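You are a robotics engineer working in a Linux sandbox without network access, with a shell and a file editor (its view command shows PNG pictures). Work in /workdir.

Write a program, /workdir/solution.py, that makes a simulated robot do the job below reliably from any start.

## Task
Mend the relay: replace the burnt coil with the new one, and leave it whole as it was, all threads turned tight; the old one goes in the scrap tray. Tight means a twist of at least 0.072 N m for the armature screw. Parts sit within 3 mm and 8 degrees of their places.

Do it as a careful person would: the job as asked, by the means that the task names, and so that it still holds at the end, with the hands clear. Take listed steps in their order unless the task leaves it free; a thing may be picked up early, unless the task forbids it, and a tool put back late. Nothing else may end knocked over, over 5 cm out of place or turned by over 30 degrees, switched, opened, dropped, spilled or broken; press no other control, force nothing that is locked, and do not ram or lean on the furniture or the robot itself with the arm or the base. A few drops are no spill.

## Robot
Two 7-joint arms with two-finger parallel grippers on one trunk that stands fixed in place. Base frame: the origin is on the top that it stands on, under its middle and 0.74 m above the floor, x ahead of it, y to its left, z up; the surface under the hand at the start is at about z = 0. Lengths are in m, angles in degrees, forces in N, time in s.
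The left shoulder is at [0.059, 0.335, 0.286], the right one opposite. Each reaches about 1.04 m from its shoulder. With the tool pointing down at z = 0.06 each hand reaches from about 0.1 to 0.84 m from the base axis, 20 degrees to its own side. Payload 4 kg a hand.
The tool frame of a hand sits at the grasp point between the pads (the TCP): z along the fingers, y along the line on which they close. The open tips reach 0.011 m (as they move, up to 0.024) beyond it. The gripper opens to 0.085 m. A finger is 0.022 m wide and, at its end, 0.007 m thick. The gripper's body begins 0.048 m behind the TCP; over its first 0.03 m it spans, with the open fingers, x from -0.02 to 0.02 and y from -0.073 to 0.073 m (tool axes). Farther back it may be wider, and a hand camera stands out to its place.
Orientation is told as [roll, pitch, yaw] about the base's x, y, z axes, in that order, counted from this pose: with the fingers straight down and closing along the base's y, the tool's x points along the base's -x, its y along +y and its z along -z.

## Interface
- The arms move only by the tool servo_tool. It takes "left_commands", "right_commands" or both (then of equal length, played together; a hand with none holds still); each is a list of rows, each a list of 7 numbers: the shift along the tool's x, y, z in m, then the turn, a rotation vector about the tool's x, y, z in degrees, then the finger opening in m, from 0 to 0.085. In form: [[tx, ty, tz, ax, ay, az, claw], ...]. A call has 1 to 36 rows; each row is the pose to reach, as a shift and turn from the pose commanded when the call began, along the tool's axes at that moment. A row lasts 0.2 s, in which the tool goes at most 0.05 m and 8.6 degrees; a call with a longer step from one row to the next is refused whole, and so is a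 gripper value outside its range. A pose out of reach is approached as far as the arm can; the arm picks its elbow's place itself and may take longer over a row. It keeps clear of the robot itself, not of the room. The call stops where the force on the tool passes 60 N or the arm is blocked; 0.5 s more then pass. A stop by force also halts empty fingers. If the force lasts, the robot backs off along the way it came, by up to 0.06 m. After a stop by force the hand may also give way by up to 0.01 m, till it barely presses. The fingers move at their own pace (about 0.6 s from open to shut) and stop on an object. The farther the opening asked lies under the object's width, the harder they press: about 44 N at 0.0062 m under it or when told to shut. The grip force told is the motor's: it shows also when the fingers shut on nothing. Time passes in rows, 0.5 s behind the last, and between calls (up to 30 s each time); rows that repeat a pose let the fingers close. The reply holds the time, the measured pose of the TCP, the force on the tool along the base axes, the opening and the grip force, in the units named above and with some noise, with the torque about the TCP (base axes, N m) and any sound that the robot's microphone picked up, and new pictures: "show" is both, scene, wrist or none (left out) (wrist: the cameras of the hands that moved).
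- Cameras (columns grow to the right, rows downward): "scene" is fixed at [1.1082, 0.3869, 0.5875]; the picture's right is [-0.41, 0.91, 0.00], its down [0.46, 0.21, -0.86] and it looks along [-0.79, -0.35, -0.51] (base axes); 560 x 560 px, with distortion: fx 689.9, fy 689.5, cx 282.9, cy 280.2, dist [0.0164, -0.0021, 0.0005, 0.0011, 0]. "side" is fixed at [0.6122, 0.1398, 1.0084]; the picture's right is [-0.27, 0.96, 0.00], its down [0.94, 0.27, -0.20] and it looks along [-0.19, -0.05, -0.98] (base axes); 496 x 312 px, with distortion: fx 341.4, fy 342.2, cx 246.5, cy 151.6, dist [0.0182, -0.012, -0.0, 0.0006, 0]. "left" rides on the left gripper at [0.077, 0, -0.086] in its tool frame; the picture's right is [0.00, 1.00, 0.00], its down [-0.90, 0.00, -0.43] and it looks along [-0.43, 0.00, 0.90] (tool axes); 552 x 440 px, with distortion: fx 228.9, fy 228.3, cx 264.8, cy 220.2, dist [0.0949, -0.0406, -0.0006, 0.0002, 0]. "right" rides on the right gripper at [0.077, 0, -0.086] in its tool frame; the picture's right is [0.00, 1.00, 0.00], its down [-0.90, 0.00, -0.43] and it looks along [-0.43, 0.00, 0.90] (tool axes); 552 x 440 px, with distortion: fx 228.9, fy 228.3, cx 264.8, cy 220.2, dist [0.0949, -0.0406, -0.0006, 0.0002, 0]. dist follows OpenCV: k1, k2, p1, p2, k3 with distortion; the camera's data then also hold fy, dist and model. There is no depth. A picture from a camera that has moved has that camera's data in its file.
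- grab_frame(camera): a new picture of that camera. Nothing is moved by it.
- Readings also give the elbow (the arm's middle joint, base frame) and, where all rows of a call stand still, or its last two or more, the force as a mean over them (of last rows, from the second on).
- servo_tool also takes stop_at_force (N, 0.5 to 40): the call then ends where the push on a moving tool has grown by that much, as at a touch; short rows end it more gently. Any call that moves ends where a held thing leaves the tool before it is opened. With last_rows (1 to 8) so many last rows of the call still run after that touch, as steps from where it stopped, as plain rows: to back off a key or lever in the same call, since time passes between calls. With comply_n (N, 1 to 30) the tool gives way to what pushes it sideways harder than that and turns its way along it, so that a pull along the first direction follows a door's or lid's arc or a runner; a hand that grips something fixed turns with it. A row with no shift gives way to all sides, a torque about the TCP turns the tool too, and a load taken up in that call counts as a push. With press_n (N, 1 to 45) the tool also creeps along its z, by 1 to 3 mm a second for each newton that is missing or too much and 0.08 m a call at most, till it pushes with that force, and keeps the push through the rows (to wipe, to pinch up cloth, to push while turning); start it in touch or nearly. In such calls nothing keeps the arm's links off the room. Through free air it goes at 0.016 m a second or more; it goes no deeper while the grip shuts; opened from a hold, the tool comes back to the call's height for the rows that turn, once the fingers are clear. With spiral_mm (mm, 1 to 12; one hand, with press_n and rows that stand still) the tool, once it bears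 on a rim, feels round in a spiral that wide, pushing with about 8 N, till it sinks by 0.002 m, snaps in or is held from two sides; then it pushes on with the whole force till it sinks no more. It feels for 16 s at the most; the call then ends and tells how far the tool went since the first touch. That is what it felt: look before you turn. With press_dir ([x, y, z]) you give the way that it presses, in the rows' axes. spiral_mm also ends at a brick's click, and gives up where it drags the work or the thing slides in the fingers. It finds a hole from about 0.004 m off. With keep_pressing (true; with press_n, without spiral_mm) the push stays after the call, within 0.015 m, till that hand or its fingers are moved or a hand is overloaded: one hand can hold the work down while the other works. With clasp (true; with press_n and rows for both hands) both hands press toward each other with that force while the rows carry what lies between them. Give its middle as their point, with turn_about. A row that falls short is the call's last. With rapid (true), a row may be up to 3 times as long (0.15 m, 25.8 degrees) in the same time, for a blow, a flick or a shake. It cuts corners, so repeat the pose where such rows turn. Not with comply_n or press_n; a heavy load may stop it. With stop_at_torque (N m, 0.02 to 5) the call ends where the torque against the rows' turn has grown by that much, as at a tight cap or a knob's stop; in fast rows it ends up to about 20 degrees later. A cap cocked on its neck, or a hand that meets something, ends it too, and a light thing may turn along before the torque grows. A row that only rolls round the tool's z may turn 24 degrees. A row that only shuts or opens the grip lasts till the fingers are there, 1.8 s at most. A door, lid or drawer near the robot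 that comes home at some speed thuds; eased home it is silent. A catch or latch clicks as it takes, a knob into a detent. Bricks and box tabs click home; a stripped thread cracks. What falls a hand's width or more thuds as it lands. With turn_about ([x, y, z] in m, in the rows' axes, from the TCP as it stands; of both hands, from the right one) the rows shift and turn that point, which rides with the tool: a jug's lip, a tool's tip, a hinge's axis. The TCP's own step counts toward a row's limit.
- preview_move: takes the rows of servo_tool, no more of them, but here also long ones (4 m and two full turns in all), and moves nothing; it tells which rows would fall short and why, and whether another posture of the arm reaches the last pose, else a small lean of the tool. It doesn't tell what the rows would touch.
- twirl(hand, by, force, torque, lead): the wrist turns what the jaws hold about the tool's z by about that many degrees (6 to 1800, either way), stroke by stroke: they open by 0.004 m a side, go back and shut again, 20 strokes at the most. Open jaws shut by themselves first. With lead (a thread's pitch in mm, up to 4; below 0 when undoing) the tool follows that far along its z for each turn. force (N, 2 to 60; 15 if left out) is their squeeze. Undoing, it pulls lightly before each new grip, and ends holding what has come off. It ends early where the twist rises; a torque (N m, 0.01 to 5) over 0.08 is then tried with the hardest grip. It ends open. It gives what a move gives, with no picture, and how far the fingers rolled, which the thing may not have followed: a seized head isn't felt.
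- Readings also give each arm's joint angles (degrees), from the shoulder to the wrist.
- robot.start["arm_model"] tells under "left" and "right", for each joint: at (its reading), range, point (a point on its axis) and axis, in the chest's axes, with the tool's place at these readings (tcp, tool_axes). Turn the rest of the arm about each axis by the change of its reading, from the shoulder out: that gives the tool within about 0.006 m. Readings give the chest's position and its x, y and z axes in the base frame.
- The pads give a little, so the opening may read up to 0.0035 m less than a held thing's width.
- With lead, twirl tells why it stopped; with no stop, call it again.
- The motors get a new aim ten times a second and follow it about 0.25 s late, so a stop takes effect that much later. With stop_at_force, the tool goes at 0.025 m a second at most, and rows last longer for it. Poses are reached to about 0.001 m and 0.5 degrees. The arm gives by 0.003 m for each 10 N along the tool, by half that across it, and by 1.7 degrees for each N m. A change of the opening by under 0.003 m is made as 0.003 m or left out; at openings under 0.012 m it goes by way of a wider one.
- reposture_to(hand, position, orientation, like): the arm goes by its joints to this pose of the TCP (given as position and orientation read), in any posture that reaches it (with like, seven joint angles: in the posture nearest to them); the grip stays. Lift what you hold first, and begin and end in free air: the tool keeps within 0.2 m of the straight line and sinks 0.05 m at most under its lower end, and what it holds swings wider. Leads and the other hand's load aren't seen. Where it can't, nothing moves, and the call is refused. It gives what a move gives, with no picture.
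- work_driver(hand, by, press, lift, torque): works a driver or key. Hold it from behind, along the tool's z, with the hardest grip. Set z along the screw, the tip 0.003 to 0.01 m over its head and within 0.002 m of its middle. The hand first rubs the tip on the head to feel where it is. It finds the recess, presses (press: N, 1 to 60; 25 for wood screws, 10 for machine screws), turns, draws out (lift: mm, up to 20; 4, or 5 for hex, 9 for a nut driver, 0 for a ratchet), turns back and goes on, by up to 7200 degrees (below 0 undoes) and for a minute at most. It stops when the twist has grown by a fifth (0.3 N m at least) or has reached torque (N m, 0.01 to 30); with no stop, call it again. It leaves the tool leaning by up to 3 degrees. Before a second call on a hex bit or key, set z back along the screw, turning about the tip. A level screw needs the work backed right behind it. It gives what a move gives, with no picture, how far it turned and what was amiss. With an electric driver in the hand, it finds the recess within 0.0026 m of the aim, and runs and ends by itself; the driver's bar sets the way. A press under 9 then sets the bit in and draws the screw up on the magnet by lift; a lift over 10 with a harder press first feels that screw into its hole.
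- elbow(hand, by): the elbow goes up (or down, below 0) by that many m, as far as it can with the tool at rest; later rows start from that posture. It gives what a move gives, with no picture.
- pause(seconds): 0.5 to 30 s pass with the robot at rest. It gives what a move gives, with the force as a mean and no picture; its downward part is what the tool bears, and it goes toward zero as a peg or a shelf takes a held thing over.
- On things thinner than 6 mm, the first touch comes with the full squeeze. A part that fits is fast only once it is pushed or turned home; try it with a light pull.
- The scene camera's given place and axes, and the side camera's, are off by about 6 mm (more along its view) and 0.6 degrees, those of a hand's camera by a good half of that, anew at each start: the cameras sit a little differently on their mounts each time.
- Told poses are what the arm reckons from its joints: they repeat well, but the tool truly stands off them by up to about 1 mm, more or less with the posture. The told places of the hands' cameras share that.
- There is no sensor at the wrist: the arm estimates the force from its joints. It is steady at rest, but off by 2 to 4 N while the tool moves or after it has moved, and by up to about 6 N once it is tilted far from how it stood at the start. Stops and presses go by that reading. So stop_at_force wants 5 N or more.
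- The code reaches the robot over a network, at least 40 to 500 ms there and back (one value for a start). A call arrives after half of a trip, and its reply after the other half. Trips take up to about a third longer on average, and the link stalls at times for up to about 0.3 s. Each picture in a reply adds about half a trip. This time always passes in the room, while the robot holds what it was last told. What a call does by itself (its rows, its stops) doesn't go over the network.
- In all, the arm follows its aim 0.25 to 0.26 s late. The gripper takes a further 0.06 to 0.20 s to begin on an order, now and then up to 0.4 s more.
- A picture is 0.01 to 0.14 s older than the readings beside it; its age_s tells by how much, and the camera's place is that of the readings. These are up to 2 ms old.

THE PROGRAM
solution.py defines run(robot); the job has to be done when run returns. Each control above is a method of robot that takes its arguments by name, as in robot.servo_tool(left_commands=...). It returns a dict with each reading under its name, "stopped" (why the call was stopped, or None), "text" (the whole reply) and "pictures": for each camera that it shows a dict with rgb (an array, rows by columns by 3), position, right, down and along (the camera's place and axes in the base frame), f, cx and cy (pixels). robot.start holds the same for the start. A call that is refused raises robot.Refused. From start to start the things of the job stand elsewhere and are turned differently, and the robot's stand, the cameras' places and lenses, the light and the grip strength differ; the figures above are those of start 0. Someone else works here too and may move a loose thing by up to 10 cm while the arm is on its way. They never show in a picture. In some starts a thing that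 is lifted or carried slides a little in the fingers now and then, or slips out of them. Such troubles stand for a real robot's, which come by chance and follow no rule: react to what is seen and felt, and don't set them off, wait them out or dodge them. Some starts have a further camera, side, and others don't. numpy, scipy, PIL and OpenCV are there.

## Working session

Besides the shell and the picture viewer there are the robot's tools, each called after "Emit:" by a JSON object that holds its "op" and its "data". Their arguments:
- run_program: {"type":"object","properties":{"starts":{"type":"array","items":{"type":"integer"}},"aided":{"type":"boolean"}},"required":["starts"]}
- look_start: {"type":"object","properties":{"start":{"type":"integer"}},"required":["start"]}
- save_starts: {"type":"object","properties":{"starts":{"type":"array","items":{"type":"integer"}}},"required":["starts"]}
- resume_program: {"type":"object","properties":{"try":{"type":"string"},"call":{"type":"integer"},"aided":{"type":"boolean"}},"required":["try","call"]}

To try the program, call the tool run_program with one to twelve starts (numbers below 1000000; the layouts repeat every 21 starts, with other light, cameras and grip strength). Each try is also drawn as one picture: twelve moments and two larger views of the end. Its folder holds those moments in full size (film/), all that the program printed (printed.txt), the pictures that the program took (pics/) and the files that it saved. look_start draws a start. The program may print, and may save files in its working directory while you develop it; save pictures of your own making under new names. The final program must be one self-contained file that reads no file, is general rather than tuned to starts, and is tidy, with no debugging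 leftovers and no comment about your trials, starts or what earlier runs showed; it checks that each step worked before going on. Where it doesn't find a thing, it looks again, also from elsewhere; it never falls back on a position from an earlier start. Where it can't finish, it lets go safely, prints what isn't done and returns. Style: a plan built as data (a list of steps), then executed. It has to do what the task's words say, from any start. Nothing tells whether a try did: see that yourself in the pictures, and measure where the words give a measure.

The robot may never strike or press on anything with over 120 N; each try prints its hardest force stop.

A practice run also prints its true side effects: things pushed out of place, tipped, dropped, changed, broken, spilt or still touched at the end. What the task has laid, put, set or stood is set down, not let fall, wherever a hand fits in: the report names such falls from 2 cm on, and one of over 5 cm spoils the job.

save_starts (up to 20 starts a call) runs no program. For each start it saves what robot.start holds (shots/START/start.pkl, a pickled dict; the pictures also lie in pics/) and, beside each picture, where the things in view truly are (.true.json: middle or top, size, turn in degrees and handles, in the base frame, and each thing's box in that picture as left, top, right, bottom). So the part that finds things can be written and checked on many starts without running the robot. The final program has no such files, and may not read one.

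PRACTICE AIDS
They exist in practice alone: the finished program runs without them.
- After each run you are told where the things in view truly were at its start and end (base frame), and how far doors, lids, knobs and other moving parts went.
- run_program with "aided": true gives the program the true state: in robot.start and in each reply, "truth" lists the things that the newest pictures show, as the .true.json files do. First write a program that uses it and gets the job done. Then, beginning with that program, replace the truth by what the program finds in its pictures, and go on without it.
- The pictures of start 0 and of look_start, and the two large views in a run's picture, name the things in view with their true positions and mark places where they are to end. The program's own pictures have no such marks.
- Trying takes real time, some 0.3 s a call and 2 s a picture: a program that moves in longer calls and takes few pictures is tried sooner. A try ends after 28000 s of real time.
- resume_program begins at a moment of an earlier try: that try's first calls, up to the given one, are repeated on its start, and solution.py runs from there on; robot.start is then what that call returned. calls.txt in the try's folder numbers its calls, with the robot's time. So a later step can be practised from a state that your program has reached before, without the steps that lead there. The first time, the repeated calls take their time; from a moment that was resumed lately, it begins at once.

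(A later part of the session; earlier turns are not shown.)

Emit:
{"op": "run_program", "data": {"starts": [42,43,45,47,48,49,51,54,56,57,60,61], "aided": true}}

```text
start 42: the program ran to its end; ended at 2200 s after 881 calls; force stops 0; side effects: none; picture: runs/031_start42/film.png
truly, at the start (base frame, m): coil middle [0.709, 0.009, 0.029], turned -149.0 degrees; relay armature middle [0.452, 0.07, 0.084], turned 180.0 degrees; armature screw middle [0.425, 0.07, 0.077], turned 180.0 degrees; relay cover middle [0.45, 0.07, 0.06], turned 180.0 degrees; burnt coil middle [0.456, 0.07, 0.053], turned 180.0 degrees; scrap tray top [0.221, -0.025, 0.004], turned 161.0 degrees; leaflet middle [0.414, -0.254, 0.133], turned -177.0 degrees; scrap tray middle [0.221, -0.025, 0.015], turned 161.0 degrees; cross screwdriver middle [0.232, 0.132, 0.015], turned 0.0 degrees
truly, at the end (base frame, m): coil middle [0.566, 0.232, 0.021], turned -107.0 degrees; relay armature middle [0.452, 0.07, 0.084], turned -180.0 degrees; armature screw middle [0.425, 0.07, 0.082], turned -76.0 degrees; relay cover middle [0.627, 0.284, 0.036], turned 166.0 degrees; burnt coil middle [0.456, 0.07, 0.053], turned 180.0 degrees; scrap tray top [0.221, -0.025, 0.004], turned 161.0 degrees; cross screwdriver middle [0.238, 0.135, 0.015], turned -6.0 degrees; scrap tray middle [0.221, -0.025, 0.015], turned 161.0 degrees; leaflet middle [0.414, -0.254, 0.133], turned -177.0 degrees
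undo the armature screw: the driver slipped from the left hand
undo the armature screw: the driver slipped from the right hand
undo the armature screw: the driver slipped from the left hand
undo the armature screw: the driver slipped from the left hand
undo the armature screw: the driver slipped from the right hand
undo the armature screw: the driver slipped from the right hand
undo the armature screw: the driver slipped from the left hand
undo the armature screw: the driver slipped from the left hand
undo the armature screw: the driver slipped from the left hand
Not done: undo the armature screw; put the screwdriver back; take the armature off; put the burnt coil in the scrap tray; fit the new coil; put the armature on; tighten the armature screw; put the screwdriver back again; snap the cover on; take the hands clear
calls 881 time 2199.6

start 43: the program ran to its end; ended at 1604 s after 618 calls; force stops 0; side effects: none; picture: runs/031_start43/film.png
truly, at the start (base frame, m): coil middle [0.71, 0.095, 0.029], turned 120.0 degrees; relay armature middle [0.502, 0.07, 0.084], turned 180.0 degrees; armature screw middle [0.475, 0.07, 0.077], turned 180.0 degrees; relay cover middle [0.5, 0.07, 0.06], turned 180.0 degrees; burnt coil middle [0.506, 0.07, 0.053], turned 180.0 degrees; scrap tray top [0.178, 0.007, 0.004], turned 171.0 degrees; leaflet middle [0.401, -0.2, 0.133], turned 170.0 degrees; cross screwdriver middle [0.188, 0.196, 0.015], turned -14.0 degrees; scrap tray middle [0.178, 0.007, 0.015], turned 171.0 degrees
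truly, at the end (base frame, m): coil middle [0.506, 0.07, 0.053], turned 180.0 degrees; relay armature middle [0.502, 0.07, 0.084], turned -180.0 degrees; armature screw middle [0.475, 0.07, 0.077], turned -56.0 degrees; relay cover middle [0.5, 0.07, 0.06], turned 180.0 degrees; burnt coil middle [0.193, 0.005, 0.025], turned 171.0 degrees; scrap tray top [0.178, 0.007, 0.004], turned 171.0 degrees; leaflet middle [0.401, -0.2, 0.133], turned 170.0 degrees
The relay is mended.
calls 618 time 1604.3

start 45: the program ran to its end; ended at 1106 s after 412 calls; force stops 0; side effects: none; picture: runs/031_start45/film.png
truly, at the start (base frame, m): coil middle [0.825, 0.22, 0.029], turned -122.0 degrees; relay armature middle [0.552, 0.07, 0.084], turned 180.0 degrees; armature screw middle [0.525, 0.07, 0.077], turned 180.0 degrees; relay cover middle [0.55, 0.07, 0.06], turned 180.0 degrees; burnt coil middle [0.556, 0.07, 0.053], turned 180.0 degrees; scrap tray top [0.28, -0.044, 0.004], turned 174.0 degrees; scrap tray middle [0.28, -0.044, 0.015], turned 174.0 degrees; cross screwdriver middle [0.243, 0.083, 0.015], turned -11.0 degrees; leaflet middle [0.654, -0.182, 0.133], turned -161.0 degrees
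truly, at the end (base frame, m): coil middle [0.49, 0.26, 0.021], turned -41.0 degrees; relay armature middle [0.552, 0.07, 0.083], turned -179.0 degrees; armature screw middle [0.525, 0.07, 0.08], turned 161.0 degrees; relay cover middle [0.621, 0.27, 0.036], turned 180.0 degrees; burnt coil middle [0.556, 0.07, 0.053], turned 180.0 degrees; scrap tray top [0.28, -0.044, 0.004], turned 174.0 degrees; cross screwdriver middle [0.449, 0.233, 0.015], turned -84.0 degrees; scrap tray middle [0.28, -0.044, 0.015], turned 174.0 degrees; kitting board middle [0.789, 0.126, 0.008], turned -156.0 degrees
undo the armature screw: the driver slipped from the left hand
undo the armature screw: the driver slipped from the left hand
undo the armature screw: the fingers met something on their way to the driver
undo the armature screw: the fingers met something on their way to the driver
undo the armature screw: the fingers met something on their way to the driver
undo the armature screw: the fingers met something on their way to the driver
undo the armature screw: the fingers met something on their way to the driver
undo the armature screw: the fingers met something on their way to the driver
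undo the armature screw: the fingers met something on their way to the driver
Not done: undo the armature screw; put the screwdriver back; take the armature off; put the burnt coil in the scrap tray; fit the new coil; put the armature on; tighten the armature screw; put the screwdriver back again; snap the cover on; take the hands clear
calls 412 time 1105.5

start 47: the program ran to its end; ended at 332 s after 93 calls; force stops 0; side effects: none; picture: runs/031_start47/film.png
truly, at the start (base frame, m): coil middle [0.692, 0.152, 0.029], turned 61.0 degrees; relay armature middle [0.502, 0.12, 0.084], turned 180.0 degrees; armature screw middle [0.475, 0.12, 0.077], turned 180.0 degrees; relay cover middle [0.5, 0.12, 0.06], turned 180.0 degrees; burnt coil middle [0.506, 0.12, 0.053], turned 180.0 degrees; scrap tray top [0.229, -0.014, 0.004], turned -163.0 degrees; leaflet middle [0.63, -0.154, 0.133], turned 163.0 degrees; scrap tray middle [0.229, -0.014, 0.015], turned -163.0 degrees
truly, at the end (base frame, m): coil middle [0.461, 0.309, 0.021], turned 40.0 degrees; relay armature middle [0.502, 0.12, 0.084], turned 180.0 degrees; armature screw middle [0.475, 0.12, 0.077], turned 180.0 degrees; relay cover middle [0.556, 0.295, 0.028], turned 171.0 degrees; burnt coil middle [0.506, 0.12, 0.053], turned -180.0 degrees; scrap tray top [0.229, -0.014, 0.004], turned -163.0 degrees; kitting board middle [0.721, 0.184, 0.008], turned 178.0 degrees; leaflet middle [0.63, -0.154, 0.133], turned 163.0 degrees; scrap tray middle [0.229, -0.014, 0.015], turned -163.0 degrees; cross screwdriver middle [0.187, 0.122, 0.015], turned -6.0 degrees
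take the cover off: the cover slipped from the left hand
take the cover off: the cover has been moved
take the cover off: the cover has been moved
take the cover off: the cover has been moved
take the cover off: the cover has been moved
take the cover off: the cover has been moved
take the cover off: the cover has been moved
take the cover off: the cover has been moved
take the cover off: the fingers met something on their way to the cover
Not done: take the cover off; measure the open relay; undo the armature screw; put the screwdriver back; take the armature off; put the burnt coil in the scrap tray; fit the new coil; put the armature on; tighten the armature screw; put the screwdriver back again; snap the cover on; take the hands clear
calls 93 time 332.0

start 48: the program ran to its end; ended at 1602 s after 591 calls; force stops 0; side effects: none; picture: runs/031_start48/film.png
truly, at the start (base frame, m): coil middle [0.691, 0.051, 0.021], turned -112.0 degrees; relay armature middle [0.552, 0.07, 0.084], turned -180.0 degrees; armature screw middle [0.525, 0.07, 0.077], turned -180.0 degrees; relay cover middle [0.55, 0.07, 0.06], turned -180.0 degrees; burnt coil middle [0.556, 0.07, 0.053], turned -180.0 degrees; scrap tray top [0.232, 0.01, 0.004], turned -170.0 degrees; leaflet middle [0.436, -0.235, 0.133], turned -168.0 degrees; cross screwdriver middle [0.314, 0.207, 0.015], turned 15.0 degrees; scrap tray middle [0.232, 0.01, 0.015], turned -170.0 degrees
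truly, at the end (base frame, m): coil middle [0.556, 0.07, 0.053], turned -180.0 degrees; relay armature middle [0.552, 0.07, 0.084], turned 180.0 degrees; armature screw middle [0.525, 0.07, 0.077], turned 34.0 degrees; relay cover middle [0.55, 0.07, 0.06], turned -180.0 degrees; burnt coil middle [0.246, 0.012, 0.025], turned -170.0 degrees; scrap tray top [0.232, 0.01, 0.004], turned -170.0 degrees; leaflet middle [0.436, -0.235, 0.133], turned -168.0 degrees; cross screwdriver middle [0.31, 0.208, 0.015], turned 16.0 degrees
The relay is mended.
calls 591 time 1601.8

start 49: the program ran to its end; ended at 1759 s after 735 calls; force stops 0; side effects: relay screw on the floor; picture: runs/031_start49/film.png
truly, at the start (base frame, m): coil middle [0.843, 0.182, 0.021], turned -175.0 degrees; relay armature middle [0.502, 0.07, 0.084], turned 180.0 degrees; armature screw middle [0.475, 0.07, 0.077], turned 180.0 degrees; relay cover middle [0.5, 0.07, 0.06], turned 180.0 degrees; burnt coil middle [0.506, 0.07, 0.053], turned 180.0 degrees; scrap tray top [0.329, -0.003, 0.004], turned 169.0 degrees; leaflet middle [0.46, -0.241, 0.133], turned -166.0 degrees; scrap tray middle [0.329, -0.003, 0.015], turned 169.0 degrees; cross screwdriver middle [0.228, 0.203, 0.015], turned -25.0 degrees; kitting board middle [0.78, 0.03, 0.008], turned 180.0 degrees
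truly, at the end (base frame, m): coil middle [0.507, 0.07, 0.053], turned 180.0 degrees; relay armature middle [0.51, 0.191, 0.007], turned 172.0 degrees; relay cover middle [0.62, 0.269, 0.036], turned -180.0 degrees; burnt coil middle [0.344, -0.006, 0.025], turned 169.0 degrees; scrap tray top [0.329, -0.003, 0.004], turned 169.0 degrees; scrap tray middle [0.329, -0.003, 0.015], turned 169.0 degrees; cross screwdriver middle [0.229, 0.202, 0.015], turned -28.0 degrees; leaflet middle [0.46, -0.241, 0.133], turned -166.0 degrees; kitting board middle [0.78, 0.03, 0.008], turned 180.0 degrees
stand the new coil ready: the new coil has shifted
take the armature off: the armature slipped from the left hand
put the armature on: the armature does not lie down on its posts
put the armature on: the screw does not stand in its hole
put the armature on: the screw does not stand in its hole
put the armature on: the armature has been moved
put the armature on: the screw does not stand in its hole
put the armature on: the armature does not lie down on its posts
put the armature on: the screw does not stand in its hole
put the armature on: the screw does not stand in its hole
put the armature on: the screw does not stand in its hole
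Not done: put the armature on; tighten the armature screw; put the screwdriver back again; snap the cover on; take the hands clear
calls 735 time 1758.4

start 51: the program ran to its end; ended at 1473 s after 519 calls; force stops 0; side effects: none; picture: runs/031_start51/film.png
truly, at the start (base frame, m): coil middle [0.79, 0.258, 0.021], turned -97.0 degrees; relay armature middle [0.402, 0.07, 0.084], turned -180.0 degrees; armature screw middle [0.375, 0.07, 0.077], turned -180.0 degrees; relay cover middle [0.4, 0.07, 0.06], turned -180.0 degrees; burnt coil middle [0.406, 0.07, 0.053], turned -180.0 degrees; scrap tray top [0.14, 0.002, 0.004], turned 166.0 degrees; leaflet middle [0.406, -0.237, 0.133], turned -165.0 degrees; kitting board middle [0.68, 0.03, 0.008], turned -180.0 degrees; scrap tray middle [0.14, 0.002, 0.015], turned 166.0 degrees
truly, at the end (base frame, m): coil middle [0.406, 0.07, 0.053], turned -179.0 degrees; relay armature middle [0.402, 0.07, 0.084], turned -180.0 degrees; armature screw middle [0.375, 0.07, 0.077], turned -70.0 degrees; relay cover middle [0.4, 0.07, 0.06], turned -180.0 degrees; burnt coil middle [0.154, -0.002, 0.025], turned 166.0 degrees; scrap tray top [0.14, 0.002, 0.004], turned 166.0 degrees; leaflet middle [0.406, -0.237, 0.133], turned -165.0 degrees
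The relay is mended.
calls 519 time 1473.1

start 54: the program ran to its end; ended at 303 s after 105 calls; force stops 0; side effects: none; picture: runs/031_start54/film.png
truly, at the start (base frame, m): coil middle [0.753, 0.167, 0.029], turned 152.0 degrees; relay armature middle [0.452, 0.07, 0.084], turned 180.0 degrees; armature screw middle [0.425, 0.07, 0.077], turned 180.0 degrees; relay cover middle [0.45, 0.07, 0.06], turned 180.0 degrees; burnt coil middle [0.456, 0.07, 0.053], turned 180.0 degrees; scrap tray top [0.135, 0.002, 0.004], turned -175.0 degrees; leaflet middle [0.402, -0.194, 0.133], turned 173.0 degrees; cross screwdriver middle [0.201, 0.111, 0.015], turned 11.0 degrees; kitting board middle [0.661, 0.1, 0.008], turned 170.0 degrees; scrap tray middle [0.135, 0.002, 0.015], turned -175.0 degrees
truly, at the end (base frame, m): coil middle [0.443, 0.227, 0.021], turned -116.0 degrees; relay armature middle [0.452, 0.07, 0.084], turned 180.0 degrees; relay cover middle [0.45, 0.07, 0.06], turned 180.0 degrees; burnt coil middle [0.456, 0.07, 0.053], turned 180.0 degrees; scrap tray top [0.135, 0.002, 0.004], turned -175.0 degrees; cross screwdriver middle [0.201, 0.111, 0.015], turned 11.0 degrees; leaflet middle [0.402, -0.194, 0.133], turned 173.0 degrees; kitting board middle [0.661, 0.1, 0.008], turned 170.0 degrees; scrap tray middle [0.135, 0.002, 0.015], turned -175.0 degrees
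stand the new coil ready: the left hand fell short of its goal
stand the new coil ready: the left hand fell short of its goal
stand the new coil ready: the left hand fell short of its goal
stand the new coil ready: the left hand fell short of its goal
stand the new coil ready: the left hand fell short of its goal
stand the new coil ready: the left hand fell short of its goal
stand the new coil ready: the left hand fell short of its goal
stand the new coil ready: the left hand fell short of its goal
stand the new coil ready: the left hand fell short of its goal
Not done: stand the new coil ready; take the cover off; measure the open relay; undo the armature screw; put the screwdriver back; take the armature off; put the burnt coil in the scrap tray; fit the new coil; put the armature on; tighten the armature screw; put the screwdriver back again; snap the cover on; take the hands clear
calls 104 time 303.0

start 56: the program ran to its end; ended at 1476 s after 633 calls; force stops 0; side effects: none; picture: runs/031_start56/film.png
truly, at the start (base frame, m): coil middle [0.624, 0.076, 0.021], turned 51.0 degrees; relay armature middle [0.502, 0.07, 0.084], turned 180.0 degrees; armature screw middle [0.475, 0.07, 0.077], turned 180.0 degrees; relay cover middle [0.5, 0.07, 0.06], turned 180.0 degrees; burnt coil middle [0.506, 0.07, 0.053], turned 180.0 degrees; scrap tray top [0.288, -0.022, 0.004], turned -164.0 degrees; leaflet middle [0.458, -0.235, 0.133], turned -175.0 degrees; scrap tray middle [0.288, -0.022, 0.015], turned -164.0 degrees; cross screwdriver middle [0.155, 0.167, 0.015], turned 24.0 degrees
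truly, at the end (base frame, m): coil middle [0.506, 0.07, 0.053], turned 1.0 degrees; relay armature middle [0.502, 0.069, 0.084], turned -180.0 degrees; armature screw middle [0.475, 0.07, 0.077], turned -60.0 degrees; relay cover middle [0.5, 0.07, 0.06], turned 180.0 degrees; burnt coil middle [0.303, -0.019, 0.025], turned -164.0 degrees; scrap tray top [0.288, -0.023, 0.004], turned -164.0 degrees; leaflet middle [0.458, -0.235, 0.133], turned -175.0 degrees
put the armature on: the screw does not stand in its hole
put the armature on: the armature does not lie down on its posts
snap the cover on: the cover has been moved
The relay is mended.
calls 633 time 1475.8

start 57: the program ran to its end; ended at 1246 s after 501 calls; force stops 0; side effects: none; picture: runs/031_start57/film.png
truly, at the start (base frame, m): coil middle [0.794, 0.16, 0.029], turned -53.0 degrees; relay armature middle [0.502, 0.12, 0.084], turned 180.0 degrees; armature screw middle [0.475, 0.12, 0.077], turned 180.0 degrees; relay cover middle [0.5, 0.12, 0.06], turned 180.0 degrees; burnt coil middle [0.506, 0.12, 0.053], turned 180.0 degrees; scrap tray top [0.325, 0.039, 0.004], turned -172.0 degrees; leaflet middle [0.447, -0.178, 0.133], turned 176.0 degrees; scrap tray middle [0.325, 0.039, 0.015], turned -172.0 degrees; cross screwdriver middle [0.294, 0.24, 0.015], turned -35.0 degrees
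truly, at the end (base frame, m): coil middle [0.506, 0.119, 0.053], turned -180.0 degrees; relay armature middle [0.502, 0.12, 0.083], turned -180.0 degrees; armature screw middle [0.475, 0.12, 0.077], turned -72.0 degrees; relay cover middle [0.5, 0.12, 0.06], turned -179.0 degrees; burnt coil middle [0.341, 0.041, 0.025], turned -172.0 degrees; scrap tray top [0.325, 0.039, 0.004], turned -172.0 degrees; leaflet middle [0.447, -0.178, 0.133], turned 176.0 degrees; cross screwdriver middle [0.292, 0.24, 0.015], turned -37.0 degrees
The relay is mended.
calls 501 time 1245.5

start 60: the program ran to its end; ended at 1806 s after 678 calls; force stops 0; side effects: none; picture: runs/031_start60/film.png
truly, at the start (base frame, m): coil middle [0.826, 0.061, 0.029], turned -95.0 degrees; relay armature middle [0.552, 0.07, 0.084], turned 180.0 degrees; armature screw middle [0.525, 0.07, 0.077], turned 180.0 degrees; relay cover middle [0.55, 0.07, 0.06], turned 180.0 degrees; burnt coil middle [0.556, 0.07, 0.053], turned 180.0 degrees; scrap tray top [0.219, 0.009, 0.004], turned 174.0 degrees; leaflet middle [0.45, -0.2, 0.133], turned 179.0 degrees; cross screwdriver middle [0.289, 0.162, 0.015], turned -17.0 degrees; scrap tray middle [0.219, 0.009, 0.015], turned 174.0 degrees
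truly, at the end (base frame, m): coil middle [0.556, 0.07, 0.053], turned -179.0 degrees; relay armature middle [0.555, 0.068, 0.084], turned 175.0 degrees; armature screw middle [0.53, 0.067, 0.082], turned 63.0 degrees; relay cover middle [0.62, 0.27, 0.036], turned 180.0 degrees; burnt coil middle [0.234, 0.008, 0.025], turned 173.0 degrees; scrap tray top [0.219, 0.009, 0.004], turned 174.0 degrees; cross screwdriver middle [0.3, 0.175, 0.015], turned -39.0 degrees; scrap tray middle [0.219, 0.009, 0.015], turned 174.0 degrees; leaflet middle [0.45, -0.2, 0.133], turned 179.0 degrees
stand the new coil ready: the new coil has been moved
put the armature on: the screw does not stand in its hole
put the armature on: the screw does not stand in its hole
tighten the armature screw: the driver does not meet the screw
tighten the armature screw: the driver does not meet the screw
tighten the armature screw: the driver does not meet the screw
tighten the armature screw: the driver does not meet the screw
tighten the armature screw: the right camera does not show the driver's tip
tighten the armature screw: the driver does not meet the screw
tighten the armature screw: the driver does not meet the screw
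tighten the armature screw: the driver does not meet the screw
tighten the armature screw: the driver does not meet the screw
Not done: tighten the armature screw; put the screwdriver back again; snap the cover on; take the hands clear
calls 678 time 1806.3

start 61: the program ran to its end; ended at 2588 s after 1005 calls; force stops 0; side effects: none; picture: runs/031_start61/film.png
truly, at the start (base frame, m): coil middle [0.813, 0.035, 0.029], turned 101.0 degrees; relay armature middle [0.502, 0.07, 0.084], turned 180.0 degrees; armature screw middle [0.475, 0.07, 0.077], turned 180.0 degrees; relay cover middle [0.5, 0.07, 0.06], turned 180.0 degrees; burnt coil middle [0.506, 0.07, 0.053], turned 180.0 degrees; scrap tray top [0.254, 0.007, 0.004], turned -172.0 degrees; leaflet middle [0.483, -0.224, 0.133], turned -179.0 degrees; cross screwdriver middle [0.217, 0.191, 0.015], turned 30.0 degrees; scrap tray middle [0.254, 0.007, 0.015], turned -172.0 degrees
truly, at the end (base frame, m): coil middle [0.507, 0.07, 0.053], turned 0.0 degrees; relay armature middle [0.491, 0.21, 0.007], turned 180.0 degrees; armature screw middle [0.41, 0.216, 0.004], turned 153.0 degrees; relay cover middle [0.621, 0.256, 0.036], turned 179.0 degrees; burnt coil middle [0.268, 0.009, 0.025], turned -173.0 degrees; scrap tray top [0.254, 0.007, 0.004], turned -172.0 degrees; kitting board middle [0.715, 0.038, 0.008], turned 164.0 degrees; cross screwdriver middle [0.218, 0.195, 0.016], turned 33.0 degrees; leaflet middle [0.483, -0.224, 0.133], turned -179.0 degrees; scrap tray middle [0.254, 0.007, 0.015], turned -172.0 degrees
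undo the armature screw: the driver slipped from the left hand
undo the armature screw: the driver slipped from the left hand
undo the armature screw: the driver slipped from the left hand
undo the armature screw: the driver slipped from the right hand
undo the armature screw: the driver slipped from the left hand
undo the armature screw: the driver slipped from the left hand
put the screwdriver back: the driver slipped from the left hand
put the armature on: the armature slipped from the left hand
put the armature on: the armature has been moved
put the armature on: the armature slipped from the left hand
put the armature on: the armature does not lie down on its posts
put the armature on: the screw does not stand in its hole
put the armature on: the screw does not stand in its hole
put the armature on: the screw does not stand in its hole
put the armature on: the screw does not stand in its hole
put the armature on: the screw does not stand in its hole
Not done: put the armature on; tighten the armature screw; put the screwdriver back again; snap the cover on; take the hands clear
calls 1005 time 2588.1
```

```bash
cd /workdir; for s in 42 45 47 49 61; do echo "#### $s"; grep "INHAND\|SLIDE\|Slipped\|MOVED\| AT cross\| AT relay\| close\|heard" runs/031_start$s/log.txt | sed 's/  */ /g; s/\[ /[/g; s/ \]/]/g; s/cross screwdriver/drv/; s/ q \[.*//; s/TROUBLE Slipped the//; s/, .send:.*//' | grep -v "close.*True" | cut -c1-150 | head -60; done
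```

```text
#### 42
[0 t0] AT relay armature [0.452, 0.07, 0.084] yaw 180.0 tilt 0
[0 t0] AT relay cover [0.45, 0.07, 0.06] yaw 180.0 tilt 0
[0 t0] AT drv [0.232, 0.132, 0.015] yaw 0.0 tilt 0
[26 t114] INHAND coil left [-4.16 0.26 18.08] belief [-4.51 0. 17.87] yaw -149.0 tilt 0 z 0.041
[52 t169] INHAND relay cover left [-1.5 0.13 15.3] belief [-1.35 0. 15.04] yaw 180.0 tilt 0 z 0.072
[52 t169] TEXT ['heard: pop']
[59 t185] AT relay cover [0.621, 0.27, 0.036] yaw -180.0 tilt 0
[87 t269] INHAND drv right [21.98 -0.02 10.63] belief [19.4 0. 14.37] yaw 0.0 tilt 0 z 0.025
[97 t290] INHAND drv left [0.49 3.63 69.29] belief [0. 0. 67.] yaw -82.0 tilt 45 z 0.126
[123 t361] SLIDE drv left [13.24 -107.51 170.88] belief [0.17 0.46 69.7] yaw -137.0 tilt 10 z 0.019
[123 t361]  driver slipped from the left hand ['undo_screw:1639', 'strokes:1627', 'gauge_tip:1530', 'travel:264', 'check_hold:202']
[124 t364] AT drv [0.309, 0.219, 0.015] yaw -138.0 tilt 0
[142 t414] INHAND drv right [19.58 -0.78 10.16] belief [17.85 0. 14.06] yaw 91.0 tilt 0 z 0.043
[149 t430] AT drv [0.232, 0.131, 0.015] yaw 0.0 tilt 0
[171 t477] INHAND drv right [20.42 -0.17 10.16] belief [19.05 0. 13.8] yaw 0.0 tilt 0 z 0.026
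[172 t478] SLIDE drv right [37.86 -59.72 110.79] belief [19.05 0. 13.8] yaw -35.0 tilt 54 z 0.016
[172 t478]  driver slipped from the right hand ['undo_screw:1637', 'fetch_driver:1517', 'rise:270', 'play:238'
[173 t480] AT drv [0.258, 0.203, 0.015] yaw -37.0 tilt 0
[195 t530] INHAND drv right [21.38 0.49 11.43] belief [18.18 0. 16.81] yaw 0.0 tilt 2 z 0.044
[201 t541] AT drv [0.233, 0.131, 0.015] yaw -1.0 tilt 0
[223 t586] INHAND drv right [19.47 0.4 10.36] belief [18.28 0. 14.] yaw -1.0 tilt 0 z 0.026
[230 t604] INHAND drv left [1.53 3.78 67.14] belief [0. 0. 67.] yaw -81.0 tilt 45 z 0.128
[243 t638] SLIDE drv left [9.47 -121.54 191.99] belief [0.57 -0.21 67.77] yaw -81.0 tilt 24 z 0.022
[243 t638]  driver slipped from the left hand ['undo_screw:1639', 'strokes:1609', 'stroke:1586', 'travel:264', 'check_hold:202']
[244 t641] AT drv [0.383, 0.228, 0.013] yaw -85.0 tilt 79
[261 t688] INHAND drv right [22.1 -2.4 13.31] belief [17.12 0. 17.98] yaw 2.0 tilt 79 z 0.044
[267 t700] AT drv [0.237, 0.135, 0.013] yaw 2.0 tilt 79
[289 t745] INHAND drv right [22.53 -2.99 13.09] belief [20.04 0. 14.53] yaw 2.0 tilt 79 z 0.023
[300 t768] INHAND drv left [4.47 0.62 71.24] belief [0. 0. 67.] yaw -77.0 tilt 80 z 0.123
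[304 t781] MOVED coil [0.569, 0.219, 0.021] yaw -109.0 tilt 0
[304 t781] SLIDE drv left [87.29 97.7 163.95] belief [0. 0. 67.] yaw -143.0 tilt 6 z 0.016
[304 t781]  driver slipped from the left hand ['undo_screw:1639', 'strokes:1607', 'gauge_tip:1539', 'move:246', 'play:238'
[305 t783] AT drv [0.472, 0.208, 0.015] yaw -143.0 tilt 0
[327 t841] INHAND drv right [2.22 7.2 44.59] belief [19.73 0. 14.47] yaw 162.0 tilt 0 z 0.015
[327 t841]  driver slipped from the right hand ['undo_screw:1633', 'return_driver:1573', 'bring:1200', 'hover:1191', 'carry:1187', 'move:246', 'play:2
[328 t843] AT drv [0.404, 0.201, 0.015] yaw 162.0 tilt 0
[351 t903] INHAND drv right [19.28 0.1 10.86] belief [17.75 0. 14.27] yaw 23.0 tilt 1 z 0.043
[356 t914] AT drv [0.237, 0.132, 0.015] yaw -1.0 tilt 0
[378 t958] INHAND drv right [20.96 0.74 11.72] belief [17.89 0. 15.27] yaw -1.0 tilt 0 z 0.025
[380 t962] SLIDE drv right [29.56 -26.17 130.86] belief [17.89 0. 15.27] yaw -49.0 tilt 169 z 0.009
[380 t962]  driver slipped from the right hand ['undo_screw:1637', 'fetch_driver:1518', 'travel:264', 'check_hold:202']
[381 t964] AT drv [0.225, 0.165, 0.008] yaw -50.0 tilt 173
[401 t1013] INHAND drv right [20.43 0.88 19.08] belief [18.01 0. 14.82] yaw -3.0 tilt 173 z 0.035
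[407 t1024] AT drv [0.237, 0.132, 0.008] yaw -3.0 tilt 173
[429 t1070] INHAND drv right [19.5 1.23 18.36] belief [17.17 0. 14.39] yaw -3.0 tilt 173 z 0.018
[441 t1094] INHAND drv left [0.45 -4.07 68.] belief [0. 0. 67.] yaw -82.0 tilt 128 z 0.122
[454 t1130] SLIDE drv left [0.37 -3.99 65.02] belief [0.87 -0.13 68.04] yaw -37.0 tilt 86 z 0.254
[469 t1165] SLIDE drv left [0.28 -3.47 62.41] belief [0.87 -0.13 68.04] yaw -30.0 tilt 87 z 0.195
[475 t1184] SLIDE drv left [-0.52 -4.25 58.89] belief [0.87 -0.13 68.04] yaw -83.0 tilt 128 z 0.128
[503 t1259] SLIDE drv left [-0.9 -3.33 55.69] belief [-0.76 -0.17 58.59] yaw 13.0 tilt 87 z 0.194
[569 t1426] SLIDE drv left [-0.1 -3.77 52.96] belief [-0.76 -0.17 58.59] yaw 159.0 tilt 87 z 0.191
[580 t1453] SLIDE drv left [-74. -75.32 222.55] belief [-0.76 -0.17 58.59] yaw -77.0 tilt 152 z 0.008
[580 t1453] TEXT ['heard: thud', 'stopped (left hand): the held thing left the tool; the commanded pose is now the measured one']
[580 t1453]  driver slipped from the left hand ['undo_screw:1639', 'strokes:1627', 'gauge_tip:1530', 'travel:264', 'check_hold:202']
[581 t1456] AT drv [0.249, 0.172, 0.008] yaw -81.0 tilt 173
[599 t1503] INHAND drv right [19.91 1.38 18.96] belief [18.16 0. 14.73] yaw -2.0 tilt 173 z 0.035
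[605 t1514] AT drv [0.236, 0.133, 0.008] yaw -2.0 tilt 173
[627 t1558] INHAND drv right [19.69 1.07 17.87] belief [16.79 0. 14.] yaw -2.0 tilt 173 z 0.018
[640 t1584] INHAND drv left [1.01 -4.68 66.77] belief [0. 0. 67.] yaw -82.0 tilt 128 z 0.122
[647 t1602] SLIDE drv left [110.31 22.19 172.11] belief [0. 0. 67.] yaw -124.0 tilt 25 z 0.017
#### 45
[0 t0] AT relay armature [0.552, 0.07, 0.084] yaw 180.0 tilt 0
[0 t0] AT relay cover [0.55, 0.07, 0.06] yaw 180.0 tilt 0
[0 t0] AT drv [0.243, 0.083, 0.015] yaw -11.0 tilt 0
[23 t104] INHAND coil left [-5.29 -0.91 17.22] belief [-4.99 0. 16.56] yaw -121.0 tilt 0 z 0.041
[44 t152] INHAND relay cover left [-0.83 -0.7 15.8] belief [-0.64 0. 15.76] yaw 180.0 tilt 0 z 0.072
[44 t152] TEXT ['heard: pop']
[48 t165] AT relay cover [0.621, 0.27, 0.036] yaw 180.0 tilt 0
[76 t247] INHAND drv right [20.06 -0.29 11.26] belief [19.08 0. 14.57] yaw -11.0 tilt 0 z 0.025
[86 t268] INHAND drv left [0.51 4.01 67.86] belief [0. 0. 67.] yaw -81.0 tilt 45 z 0.128
[93 t288] SLIDE drv left [4.06 4.13 67.24] belief [0. 0. 67.] yaw -77.0 tilt 45 z 0.128
[106 t322] SLIDE drv left [-1.3 4.23 63.33] belief [3.64 -0.18 67.5] yaw 172.0 tilt 86 z 0.192
[111 t333] SLIDE drv left [3.84 2.44 63.05] belief [3.64 -0.18 67.5] yaw 39.0 tilt 88 z 0.182
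[116 t346] SLIDE drv left [0.5 3.76 59.7] belief [3.64 -0.18 67.5] yaw -78.0 tilt 45 z 0.133
[147 t431] SLIDE drv left [-4.11 3.81 55.77] belief [1.55 -0.2 59.69] yaw 177.0 tilt 87 z 0.193
[152 t443] SLIDE drv left [0.19 2.39 55.6] belief [1.55 -0.2 59.69] yaw 38.0 tilt 88 z 0.182
[163 t475] SLIDE drv left [-3.69 3.54 54.8] belief [1.55 -0.2 59.69] yaw -77.0 tilt 78 z 0.137
[210 t596] SLIDE drv left [49.94 -49.28 177.28] belief [-0.48 -0.86 54.67] yaw -102.0 tilt 141 z 0.01
[210 t596]  driver slipped from the left hand ['undo_screw:1639', 'strokes:1627', 'gauge_tip:1539', 'move:246', 'play:238'
[211 t598] AT drv [0.407, 0.186, 0.008] yaw -105.0 tilt 157
[231 t655] INHAND drv right [21.58 -1.46 19.54] belief [19.54 0. 15.31] yaw -10.0 tilt 157 z 0.035
[235 t663] AT drv [0.244, 0.084, 0.008] yaw -10.0 tilt 157
[257 t706] INHAND drv right [18.63 -0.74 18.56] belief [19.08 0. 14.67] yaw -10.0 tilt 157 z 0.018
[267 t727] INHAND drv left [-0.6 -4.33 66.42] belief [0. 0. 67.] yaw -81.0 tilt 125 z 0.123
[274 t746] MOVED coil [0.485, 0.259, 0.021] yaw -41.0 tilt 0
[274 t746] SLIDE drv left [108.99 -39.97 147.9] belief [0. 0. 67.] yaw -82.0 tilt 41 z 0.016
[274 t746]  driver slipped from the left hand ['undo_screw:1639', 'strokes:1607', 'gauge_tip:1539', 'move:246', 'play:238'
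[275 t747] AT drv [0.449, 0.233, 0.015] yaw -84.0 tilt 0
[326 t881] MOVED coil [0.489, 0.26, 0.021] yaw -41.0 tilt 0
#### 47
[0 t0] AT relay armature [0.502, 0.12, 0.084] yaw 180.0 tilt 0
[0 t0] AT relay cover [0.5, 0.12, 0.06] yaw 180.0 tilt 0
[5 t30] AT drv [0.187, 0.122, 0.015] yaw -6.0 tilt 0
[26 t134] INHAND coil left [-1.05 0.5 19.07] belief [-1.42 0. 18.37] yaw 61.0 tilt 1 z 0.041
[52 t195] INHAND relay cover left [-0.66 0.7 15.3] belief [-0.07 0. 14.98] yaw -180.0 tilt 0 z 0.072
[52 t195] TEXT ['heard: pop']
[53 t200] SLIDE relay cover left [11.1 -78.54 60.88] belief [-0.07 0. 14.98] yaw 171.0 tilt 90 z 0.028
[53 t200]  cover slipped from the left hand ['set_aside:1325', 'set_down:1244', 'bring:1200', 'hover:1191', 'carry:1187', 'move:246', 'play:238'
[54 t202] AT relay cover [0.556, 0.295, 0.028] yaw 171.0 tilt 90
#### 49
[0 t0] AT relay armature [0.502, 0.07, 0.084] yaw 180.0 tilt 0
[0 t0] AT relay cover [0.5, 0.07, 0.06] yaw 180.0 tilt 0
[0 t0] AT drv [0.228, 0.203, 0.015] yaw -25.0 tilt 0
[38 t141] INHAND coil left [-11.02 0.21 24.31] belief [-9.14 0. 21.96] yaw -175.0 tilt 0 z 0.033
[64 t200] INHAND relay cover left [-0.87 -0.29 16.4] belief [-0.19 0. 15.44] yaw 180.0 tilt 0 z 0.072
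[64 t200] TEXT ['heard: pop']
[68 t213] AT relay cover [0.62, 0.269, 0.036] yaw -180.0 tilt 0
[97 t301] INHAND drv right [19.45 -0.51 11.61] belief [20.47 0. 14.81] yaw -25.0 tilt 0 z 0.026
[108 t324] INHAND drv left [-1.26 3.18 68.22] belief [0. 0. 67.] yaw -81.0 tilt 45 z 0.127
[143 t422] SLIDE drv left [-2.69 4.31 64.61] belief [-0.44 0.11 67.85] yaw 166.0 tilt 87 z 0.194
[166 t489] SLIDE drv left [-3.24 4.08 62.01] belief [-1.23 -0.08 63.12] yaw 135.0 tilt 86 z 0.255
[187 t548] SLIDE drv left [-1.29 4.66 57.18] belief [-1.23 -0.08 63.12] yaw -177.0 tilt 87 z 0.196
[239 t692] SLIDE drv left [-0.38 3.93 53.81] belief [-1.11 -0.02 56.01] yaw -179.0 tilt 86 z 0.196
[248 t720] SLIDE drv left [-6.26 2.91 53.69] belief [-1.11 -0.02 56.01] yaw -78.0 tilt 78 z 0.14
[326 t914] SLIDE drv right [16.22 0.67 11.27] belief [13.6 -0. 14.56] yaw -86.0 tilt 45 z 0.131
[336 t939] AT drv [0.229, 0.202, 0.015] yaw -28.0 tilt 0
[350 t974] INHAND relay armature left [7.94 -0.22 20.24] belief [6.04 0. 19.2] yaw -180.0 tilt 0 z 0.096
[353 t979] SLIDE relay armature left [34.79 42.46 108.86] belief [6.04 0. 19.2] yaw -156.0 tilt 30 z 0.024
[353 t979]  armature slipped from the left hand ['set_aside:1325', 'set_down:1244', 'bring:1200', 'hover:1191', 'carry:1187', 'move:246', 'play:238'
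[354 t980] AT relay armature [0.48, 0.149, 0.007] yaw -156.0 tilt 0
[354 t980] TEXT ['heard: thud, thud']
[373 t1032] INHAND relay armature left [6.36 0.91 20.11] belief [7.13 0. 19.24] yaw -156.0 tilt 0 z 0.013
[381 t1050] AT relay armature [0.528, 0.19, 0.007] yaw 180.0 tilt 0
[392 t1077] INHAND burnt coil left [-0.1 -0.07 19.7] belief [0.25 0. 18.63] yaw -180.0 tilt 0 z 0.065
[416 t1126] INHAND coil left [-1.16 -0.74 6.3] belief [-1.29 0. 5.28] yaw -132.0 tilt 0 z 0.033
[437 t1180] INHAND relay armature left [7.93 0.09 19.23] belief [6.16 0. 18.96] yaw 180.0 tilt 0 z 0.019
[454 t1216] AT relay armature [0.51, 0.21, 0.007] yaw -180.0 tilt 0
[469 t1242] INHAND relay armature left [7.07 -0.1 20.28] belief [5.61 0. 19.22] yaw -180.0 tilt 0 z 0.019
[488 t1281] AT relay armature [0.509, 0.209, 0.007] yaw 180.0 tilt 0
[503 t1308] INHAND relay armature left [7.06 0.22 20.81] belief [5.63 0. 19.55] yaw 180.0 tilt 0 z 0.019
[524 t1350] AT relay armature [0.509, 0.21, 0.007] yaw 180.0 tilt 0
[531 t1363] MOVED relay armature [0.449, 0.259, 0.007] yaw -178.0 tilt 0
[543 t1392] INHAND relay armature left [7.51 -0.04 21.16] belief [6.02 0. 19.52] yaw -178.0 tilt 0 z 0.018
[552 t1409] AT relay armature [0.509, 0.209, 0.007] yaw -180.0 tilt 0
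[567 t1437] INHAND relay armature left [8.26 -0.07 20.91] belief [6.55 0. 19.26] yaw -180.0 tilt 0 z 0.019
[590 t1482] AT relay armature [0.509, 0.209, 0.007] yaw -180.0 tilt 0
[605 t1508] INHAND relay armature left [7.03 0.12 20.62] belief [5.63 0. 19.06] yaw 180.0 tilt 0 z 0.018
[629 t1555] AT relay armature [0.509, 0.21, 0.007] yaw -180.0 tilt 0
[641 t1578] INHAND relay armature left [7.64 -0.15 20.89] belief [6.16 0. 19.54] yaw -180.0 tilt 0 z 0.019
[666 t1627] AT relay armature [0.509, 0.209, 0.007] yaw -180.0 tilt 0
[680 t1653] INHAND relay armature left [7.41 0.51 20.36] belief [5.7 0. 19.51] yaw -180.0 tilt 0 z 0.019
[705 t1702] AT relay armature [0.509, 0.21, 0.007] yaw -180.0 tilt 0
[720 t1729] INHAND relay armature left [7.53 -0.31 19.53] belief [5.76 0. 18.55] yaw -179.0 tilt 1 z 0.019
[734 t1757] SLIDE relay armature left [5.85 -13.73 45.41] belief [5.76 0. 18.55] yaw 172.0 tilt 0 z 0.007
[734 t1757]  armature slipped from the left hand ['recover:1672', 'set_down:1244', 'bring:1200', 'hover:1191', 'carry:1187', 'move:246', 'play:238'
[735 t1758] AT relay armature [0.51, 0.191, 0.007] yaw 172.0 tilt 0
#### 61
[0 t0] AT relay armature [0.502, 0.07, 0.084] yaw 180.0 tilt 0
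[0 t0] AT relay cover [0.5, 0.07, 0.06] yaw 180.0 tilt 0
[0 t0] AT drv [0.217, 0.191, 0.015] yaw 30.0 tilt 0
[23 t117] INHAND coil left [-5.72 -0.82 15.9] belief [-6.23 0. 15.57] yaw 101.0 tilt 0 z 0.041
[48 t181] INHAND relay cover left [0.5 -0.19 14.8] belief [-0.09 0. 15.14] yaw -180.0 tilt 0 z 0.072
[48 t181] TEXT ['heard: pop']
[54 t198] AT relay cover [0.621, 0.256, 0.036] yaw 179.0 tilt 0
[83 t289] INHAND drv right [20.4 0.27 10.52] belief [20.08 0. 15.05] yaw 30.0 tilt 0 z 0.026
[92 t312] INHAND drv left [0.54 2.03 66.96] belief [0. 0. 67.] yaw -82.0 tilt 45 z 0.127
[105 t349] SLIDE drv left [-6.76 -126.85 200.3] belief [-0.15 -0.66 68.09] yaw -106.0 tilt 26 z 0.015
[105 t349]  driver slipped from the left hand ['undo_screw:1639', 'strokes:1609', 'stroke:1586', 'travel:264', 'check_hold:202']
[106 t352] AT drv [0.368, 0.242, 0.015] yaw -106.0 tilt 0
[124 t406] INHAND drv right [18.78 -0.02 10.98] belief [20. 0. 14.85] yaw 31.0 tilt 0 z 0.043
[128 t415] AT drv [0.216, 0.19, 0.015] yaw 32.0 tilt 0
[150 t465] INHAND drv right [20.12 0.03 10.85] belief [19.63 0. 14.38] yaw 32.0 tilt 0 z 0.025
[163 t493] INHAND drv left [0.11 3.2 65.67] belief [0. 0. 67.] yaw -81.0 tilt 45 z 0.128
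[167 t503] SLIDE drv left [-93.77 -8.83 157.41] belief [0. 0. 67.] yaw -61.0 tilt 85 z 0.013
[167 t503]  driver slipped from the left hand ['undo_screw:1639', 'strokes:1607', 'gauge_tip:1539', 'move:246', 'play:238'
[168 t506] AT drv [0.286, 0.198, 0.013] yaw -61.0 tilt 79
[191 t574] INHAND drv right [20.75 -3.35 13.62] belief [17.69 0. 17.21] yaw 35.0 tilt 79 z 0.042
[197 t587] AT drv [0.217, 0.195, 0.013] yaw 35.0 tilt 79
[216 t630] INHAND drv right [20.79 -3.22 13.51] belief [19.24 0. 15.15] yaw 35.0 tilt 79 z 0.023
[229 t659] INHAND drv left [4.18 -0.22 66.58] belief [0. 0. 67.] yaw -77.0 tilt 80 z 0.125
[233 t673] SLIDE drv left [81.78 12.34 150.42] belief [0. 0. 67.] yaw -98.0 tilt 89 z 0.013
[233 t673]  driver slipped from the left hand ['undo_screw:1639', 'strokes:1607', 'gauge_tip:1539', 'move:246', 'play:238'
[234 t675] AT drv [0.398, 0.219, 0.015] yaw -101.0 tilt 22
[256 t736] INHAND drv right [19.7 -0.01 37.71] belief [19.86 0. 14.85] yaw -78.0 tilt 65 z 0.015
[256 t736]  driver slipped from the right hand ['undo_screw:1633', 'return_driver:1573', 'bring:1200', 'hover:1191', 'carry:1187', 'move:246', 'play:2
[257 t738] AT drv [0.369, 0.207, 0.015] yaw -80.0 tilt 22
[280 t806] INHAND drv right [19.22 1.35 11.21] belief [19.83 0. 15.15] yaw 30.0 tilt 22 z 0.042
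[284 t816] AT drv [0.217, 0.189, 0.015] yaw 30.0 tilt 22
[305 t863] INHAND drv right [19.76 1.6 9.78] belief [20.07 0. 14.41] yaw 30.0 tilt 22 z 0.026
[316 t888] INHAND drv left [-2.02 3.37 66.57] belief [0. 0. 67.] yaw -83.0 tilt 49 z 0.128
[329 t926] SLIDE drv left [20.98 -117.64 206.39] belief [-0.03 -0.09 67.53] yaw -119.0 tilt 44 z 0.015
[329 t926] TEXT ['heard: thud', 'stopped (left hand): the held thing left the tool; the commanded pose is now the measured one']
[329 t926]  driver slipped from the left hand ['undo_screw:1639', 'strokes:1609', 'stroke:1586', 'travel:264', 'check_hold:202']
[330 t930] AT drv [0.387, 0.225, 0.016] yaw -119.0 tilt 43
[347 t984] INHAND drv right [22.32 -3.34 10.66] belief [21.5 0. 14.63] yaw 117.0 tilt 44 z 0.043
[354 t1001] AT drv [0.217, 0.193, 0.016] yaw 34.0 tilt 43
[376 t1052] INHAND drv right [20.36 -2.81 10.87] belief [19.09 0. 15.21] yaw 34.0 tilt 43 z 0.026
[386 t1077] INHAND drv left [2.73 1.59 67.28] belief [0. 0. 67.] yaw -78.0 tilt 58 z 0.126
[399 t1117] SLIDE drv left [55.76 -4.76 250.77] belief [0.33 -0.5 68.07] yaw 126.0 tilt 131 z 0.049
[399 t1117] TEXT ['heard: thud', 'stopped (left hand): the held thing left the tool; the commanded pose is now the measured one']
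[399 t1117]  driver slipped from the left hand ['undo_screw:1639', 'strokes:1609', 'stroke:1586', 'travel:264', 'check_hold:202']
[400 t1122] AT drv [0.383, 0.063, 0.015] yaw 112.0 tilt 0
[418 t1174] INHAND drv right [12.68 0.74 21.75] belief [8.13 0. 24.34] yaw 31.0 tilt 7 z 0.035
[424 t1186] AT drv [0.219, 0.192, 0.015] yaw 30.0 tilt 0
[446 t1237] INHAND drv right [18.84 0.33 10.61] belief [20. 0. 15.05] yaw 30.0 tilt 0 z 0.026
[456 t1261] INHAND drv left [0.3 3.05 66.2] belief [0. 0. 67.] yaw -82.0 tilt 45 z 0.128
[568 t1582] SLIDE drv left [-4.46 3.65 63.76] belief [-0.2 -0.07 67.23] yaw -79.0 tilt 78 z 0.132
[571 t1589] SLIDE drv left [43.85 -45.61 171.97] belief [-0.2 -0.07 67.23] yaw -99.0 tilt 43 z 0.016
[571 t1589]  driver slipped from the left hand ['return_driver:1551', 'gauge_tip:1539', 'move:246', 'play:238'
[572 t1591] AT drv [0.398, 0.188, 0.016] yaw -99.0 tilt 43
[595 t1660] INHAND drv right [20.2 -2.18 9.59] belief [21.03 0. 14.28] yaw 33.0 tilt 43 z 0.043
[601 t1672] AT drv [0.218, 0.195, 0.016] yaw 33.0 tilt 43
[621 t1721] INHAND relay armature left [5.93 0.61 19.32] belief [6.14 0. 19.9] yaw -180.0 tilt 0 z 0.095
[628 t1739] AT relay armature [0.53, 0.19, 0.007] yaw -180.0 tilt 0
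[639 t1768] INHAND burnt coil left [0.6 -0.43 18.5] belief [0.7 0. 19.47] yaw -180.0 tilt 0 z 0.066
[663 t1822] INHAND coil left [0.29 0.27 4.7] belief [-0.7 0. 4.78] yaw 44.0 tilt 0 z 0.033
[687 t1885] INHAND relay armature left [6.6 0.09 20.] belief [6.66 0. 19.68] yaw -180.0 tilt 0 z 0.018
```

```bash
cd /workdir && ls runs/031_start57/ | grep S_ | tr '\n' ' '; cat crop.py; ./st 031/57
```

```text
S_001_survey.pkl S_002_survey.pkl S_003_survey.pkl S_004_measure.pkl S_005_measure.pkl S_006_measure.pkl S_007_measure.pkl S_008_measure.pkl S_009_pick.pkl S_010_pick.pkl S_011_pick.pkl S_012_review_hold.pkl S_013_review_hold.pkl S_014_release.pkl S_015_ready_coil.pkl S_016_ready_coil.pkl S_017_release.pkl S_018_measure.pkl S_019_measure.pkl S_020_measure.pkl S_021_measure.pkl S_022_measure.pkl S_023_measure.pkl S_024_measure.pkl S_025_measure.pkl S_026_measure.pkl S_027_measure.pkl S_028_pick.pkl S_029_pick.pkl S_030_pick.pkl S_031_gauge_tip.pkl S_032_gauge_tip.pkl S_033_gauge_tip.pkl S_034_gauge_tip.pkl S_035_gauge_tip.pkl S_036_gauge_tip.pkl S_037_release.pkl S_038_pick.pkl S_039_pick.pkl S_040_pick.pkl S_041_review_hold.pkl S_042_review_hold.pkl S_043_review_hold.pkl S_044_release.pkl S_045_scrap_coil.pkl S_046_review_hold.pkl S_047_release.pkl S_048_pick.pkl S_049_pick.pkl S_050_pick.pkl S_051_review_hold.pkl S_052_release.pkl S_053_pick.pkl S_054_pick.pkl S_055_pick.pkl S_056_review_hold.pkl S_057_lead_screw_in.pkl S_058_lead_screw_in.pkl S_059_fit_armature.pkl S_060_release.pkl S_061_pick.pkl S_062_pick.pkl S_063_pick.pkl S_064_gauge_tip.pkl S_065_gauge_tip.pkl S_066_gauge_tip.pkl S_067_gauge_tip.pkl S_068_gauge_tip.pkl S_069_gauge_tip.pkl S_070_release.pkl S_071_pick.pkl S_072_pick.pkl S_073_pick.pkl S_074_release.pkl # crop.py COLS HALF_MM run/start:n:thing ...   crops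 around a thing's true centre
from lab2 import *
items=[]
for a in sys.argv[3:]:
    r,n,w=a.split(':'); v,b=load(r,int(n)); w={'s':'armature screw','a':ARM,'d':DRV,'c':COV,'n':NEW,'o':OLD}.get(w)
    if w is None: items.append((v,[],[0,0,552,440])); continue
    c=tc(v,w); u=v.project(c); h=float(sys.argv[2])/1000/pixel_size(v,c)
    items.append((v,[],[int(max(0,u[0]-h)),int(max(0,u[1]-h)),int(u[0]+h),int(u[1]+h)]))
show(items,int(sys.argv[1]),W=int(os.environ.get('W',400)))
# 031/57

[74] == undo_screw G0.52 [0.85 0.29 0.46] true 1.6 82.7/156 83.0/180 83.3/180 83.7/180 84.2/180 84.6/180 84.8/180 85.3/180 85.7/180 86.1/180 86.4/181 87.0/180 86.7/183 86.9/177 86.9/186 G0.52 [0.7 0.17 0.63] true 2.1 
[318] == tighten_screw G0.50 [1.43 0.55 0.1] true 0.4 86.3/180 86.0/180 85.7/180 85.3/179 84.7/180 84.5/179 84.1/180 83.5/179 83.2/181 82.8/180 82.4/180 82.1/179 ! ! 81.9/46T ! ! 82.0/11T G0.52 [1.29 0.11 0.08] true 1.5
```

```bash
cd /workdir && W=460 ./py crop.py 3 70 031/57:19:o 031/57:20:o 031/57:21:o 031/57:43:o 031/57:52:n 031/57:54:a
```

```text
(no output)
```

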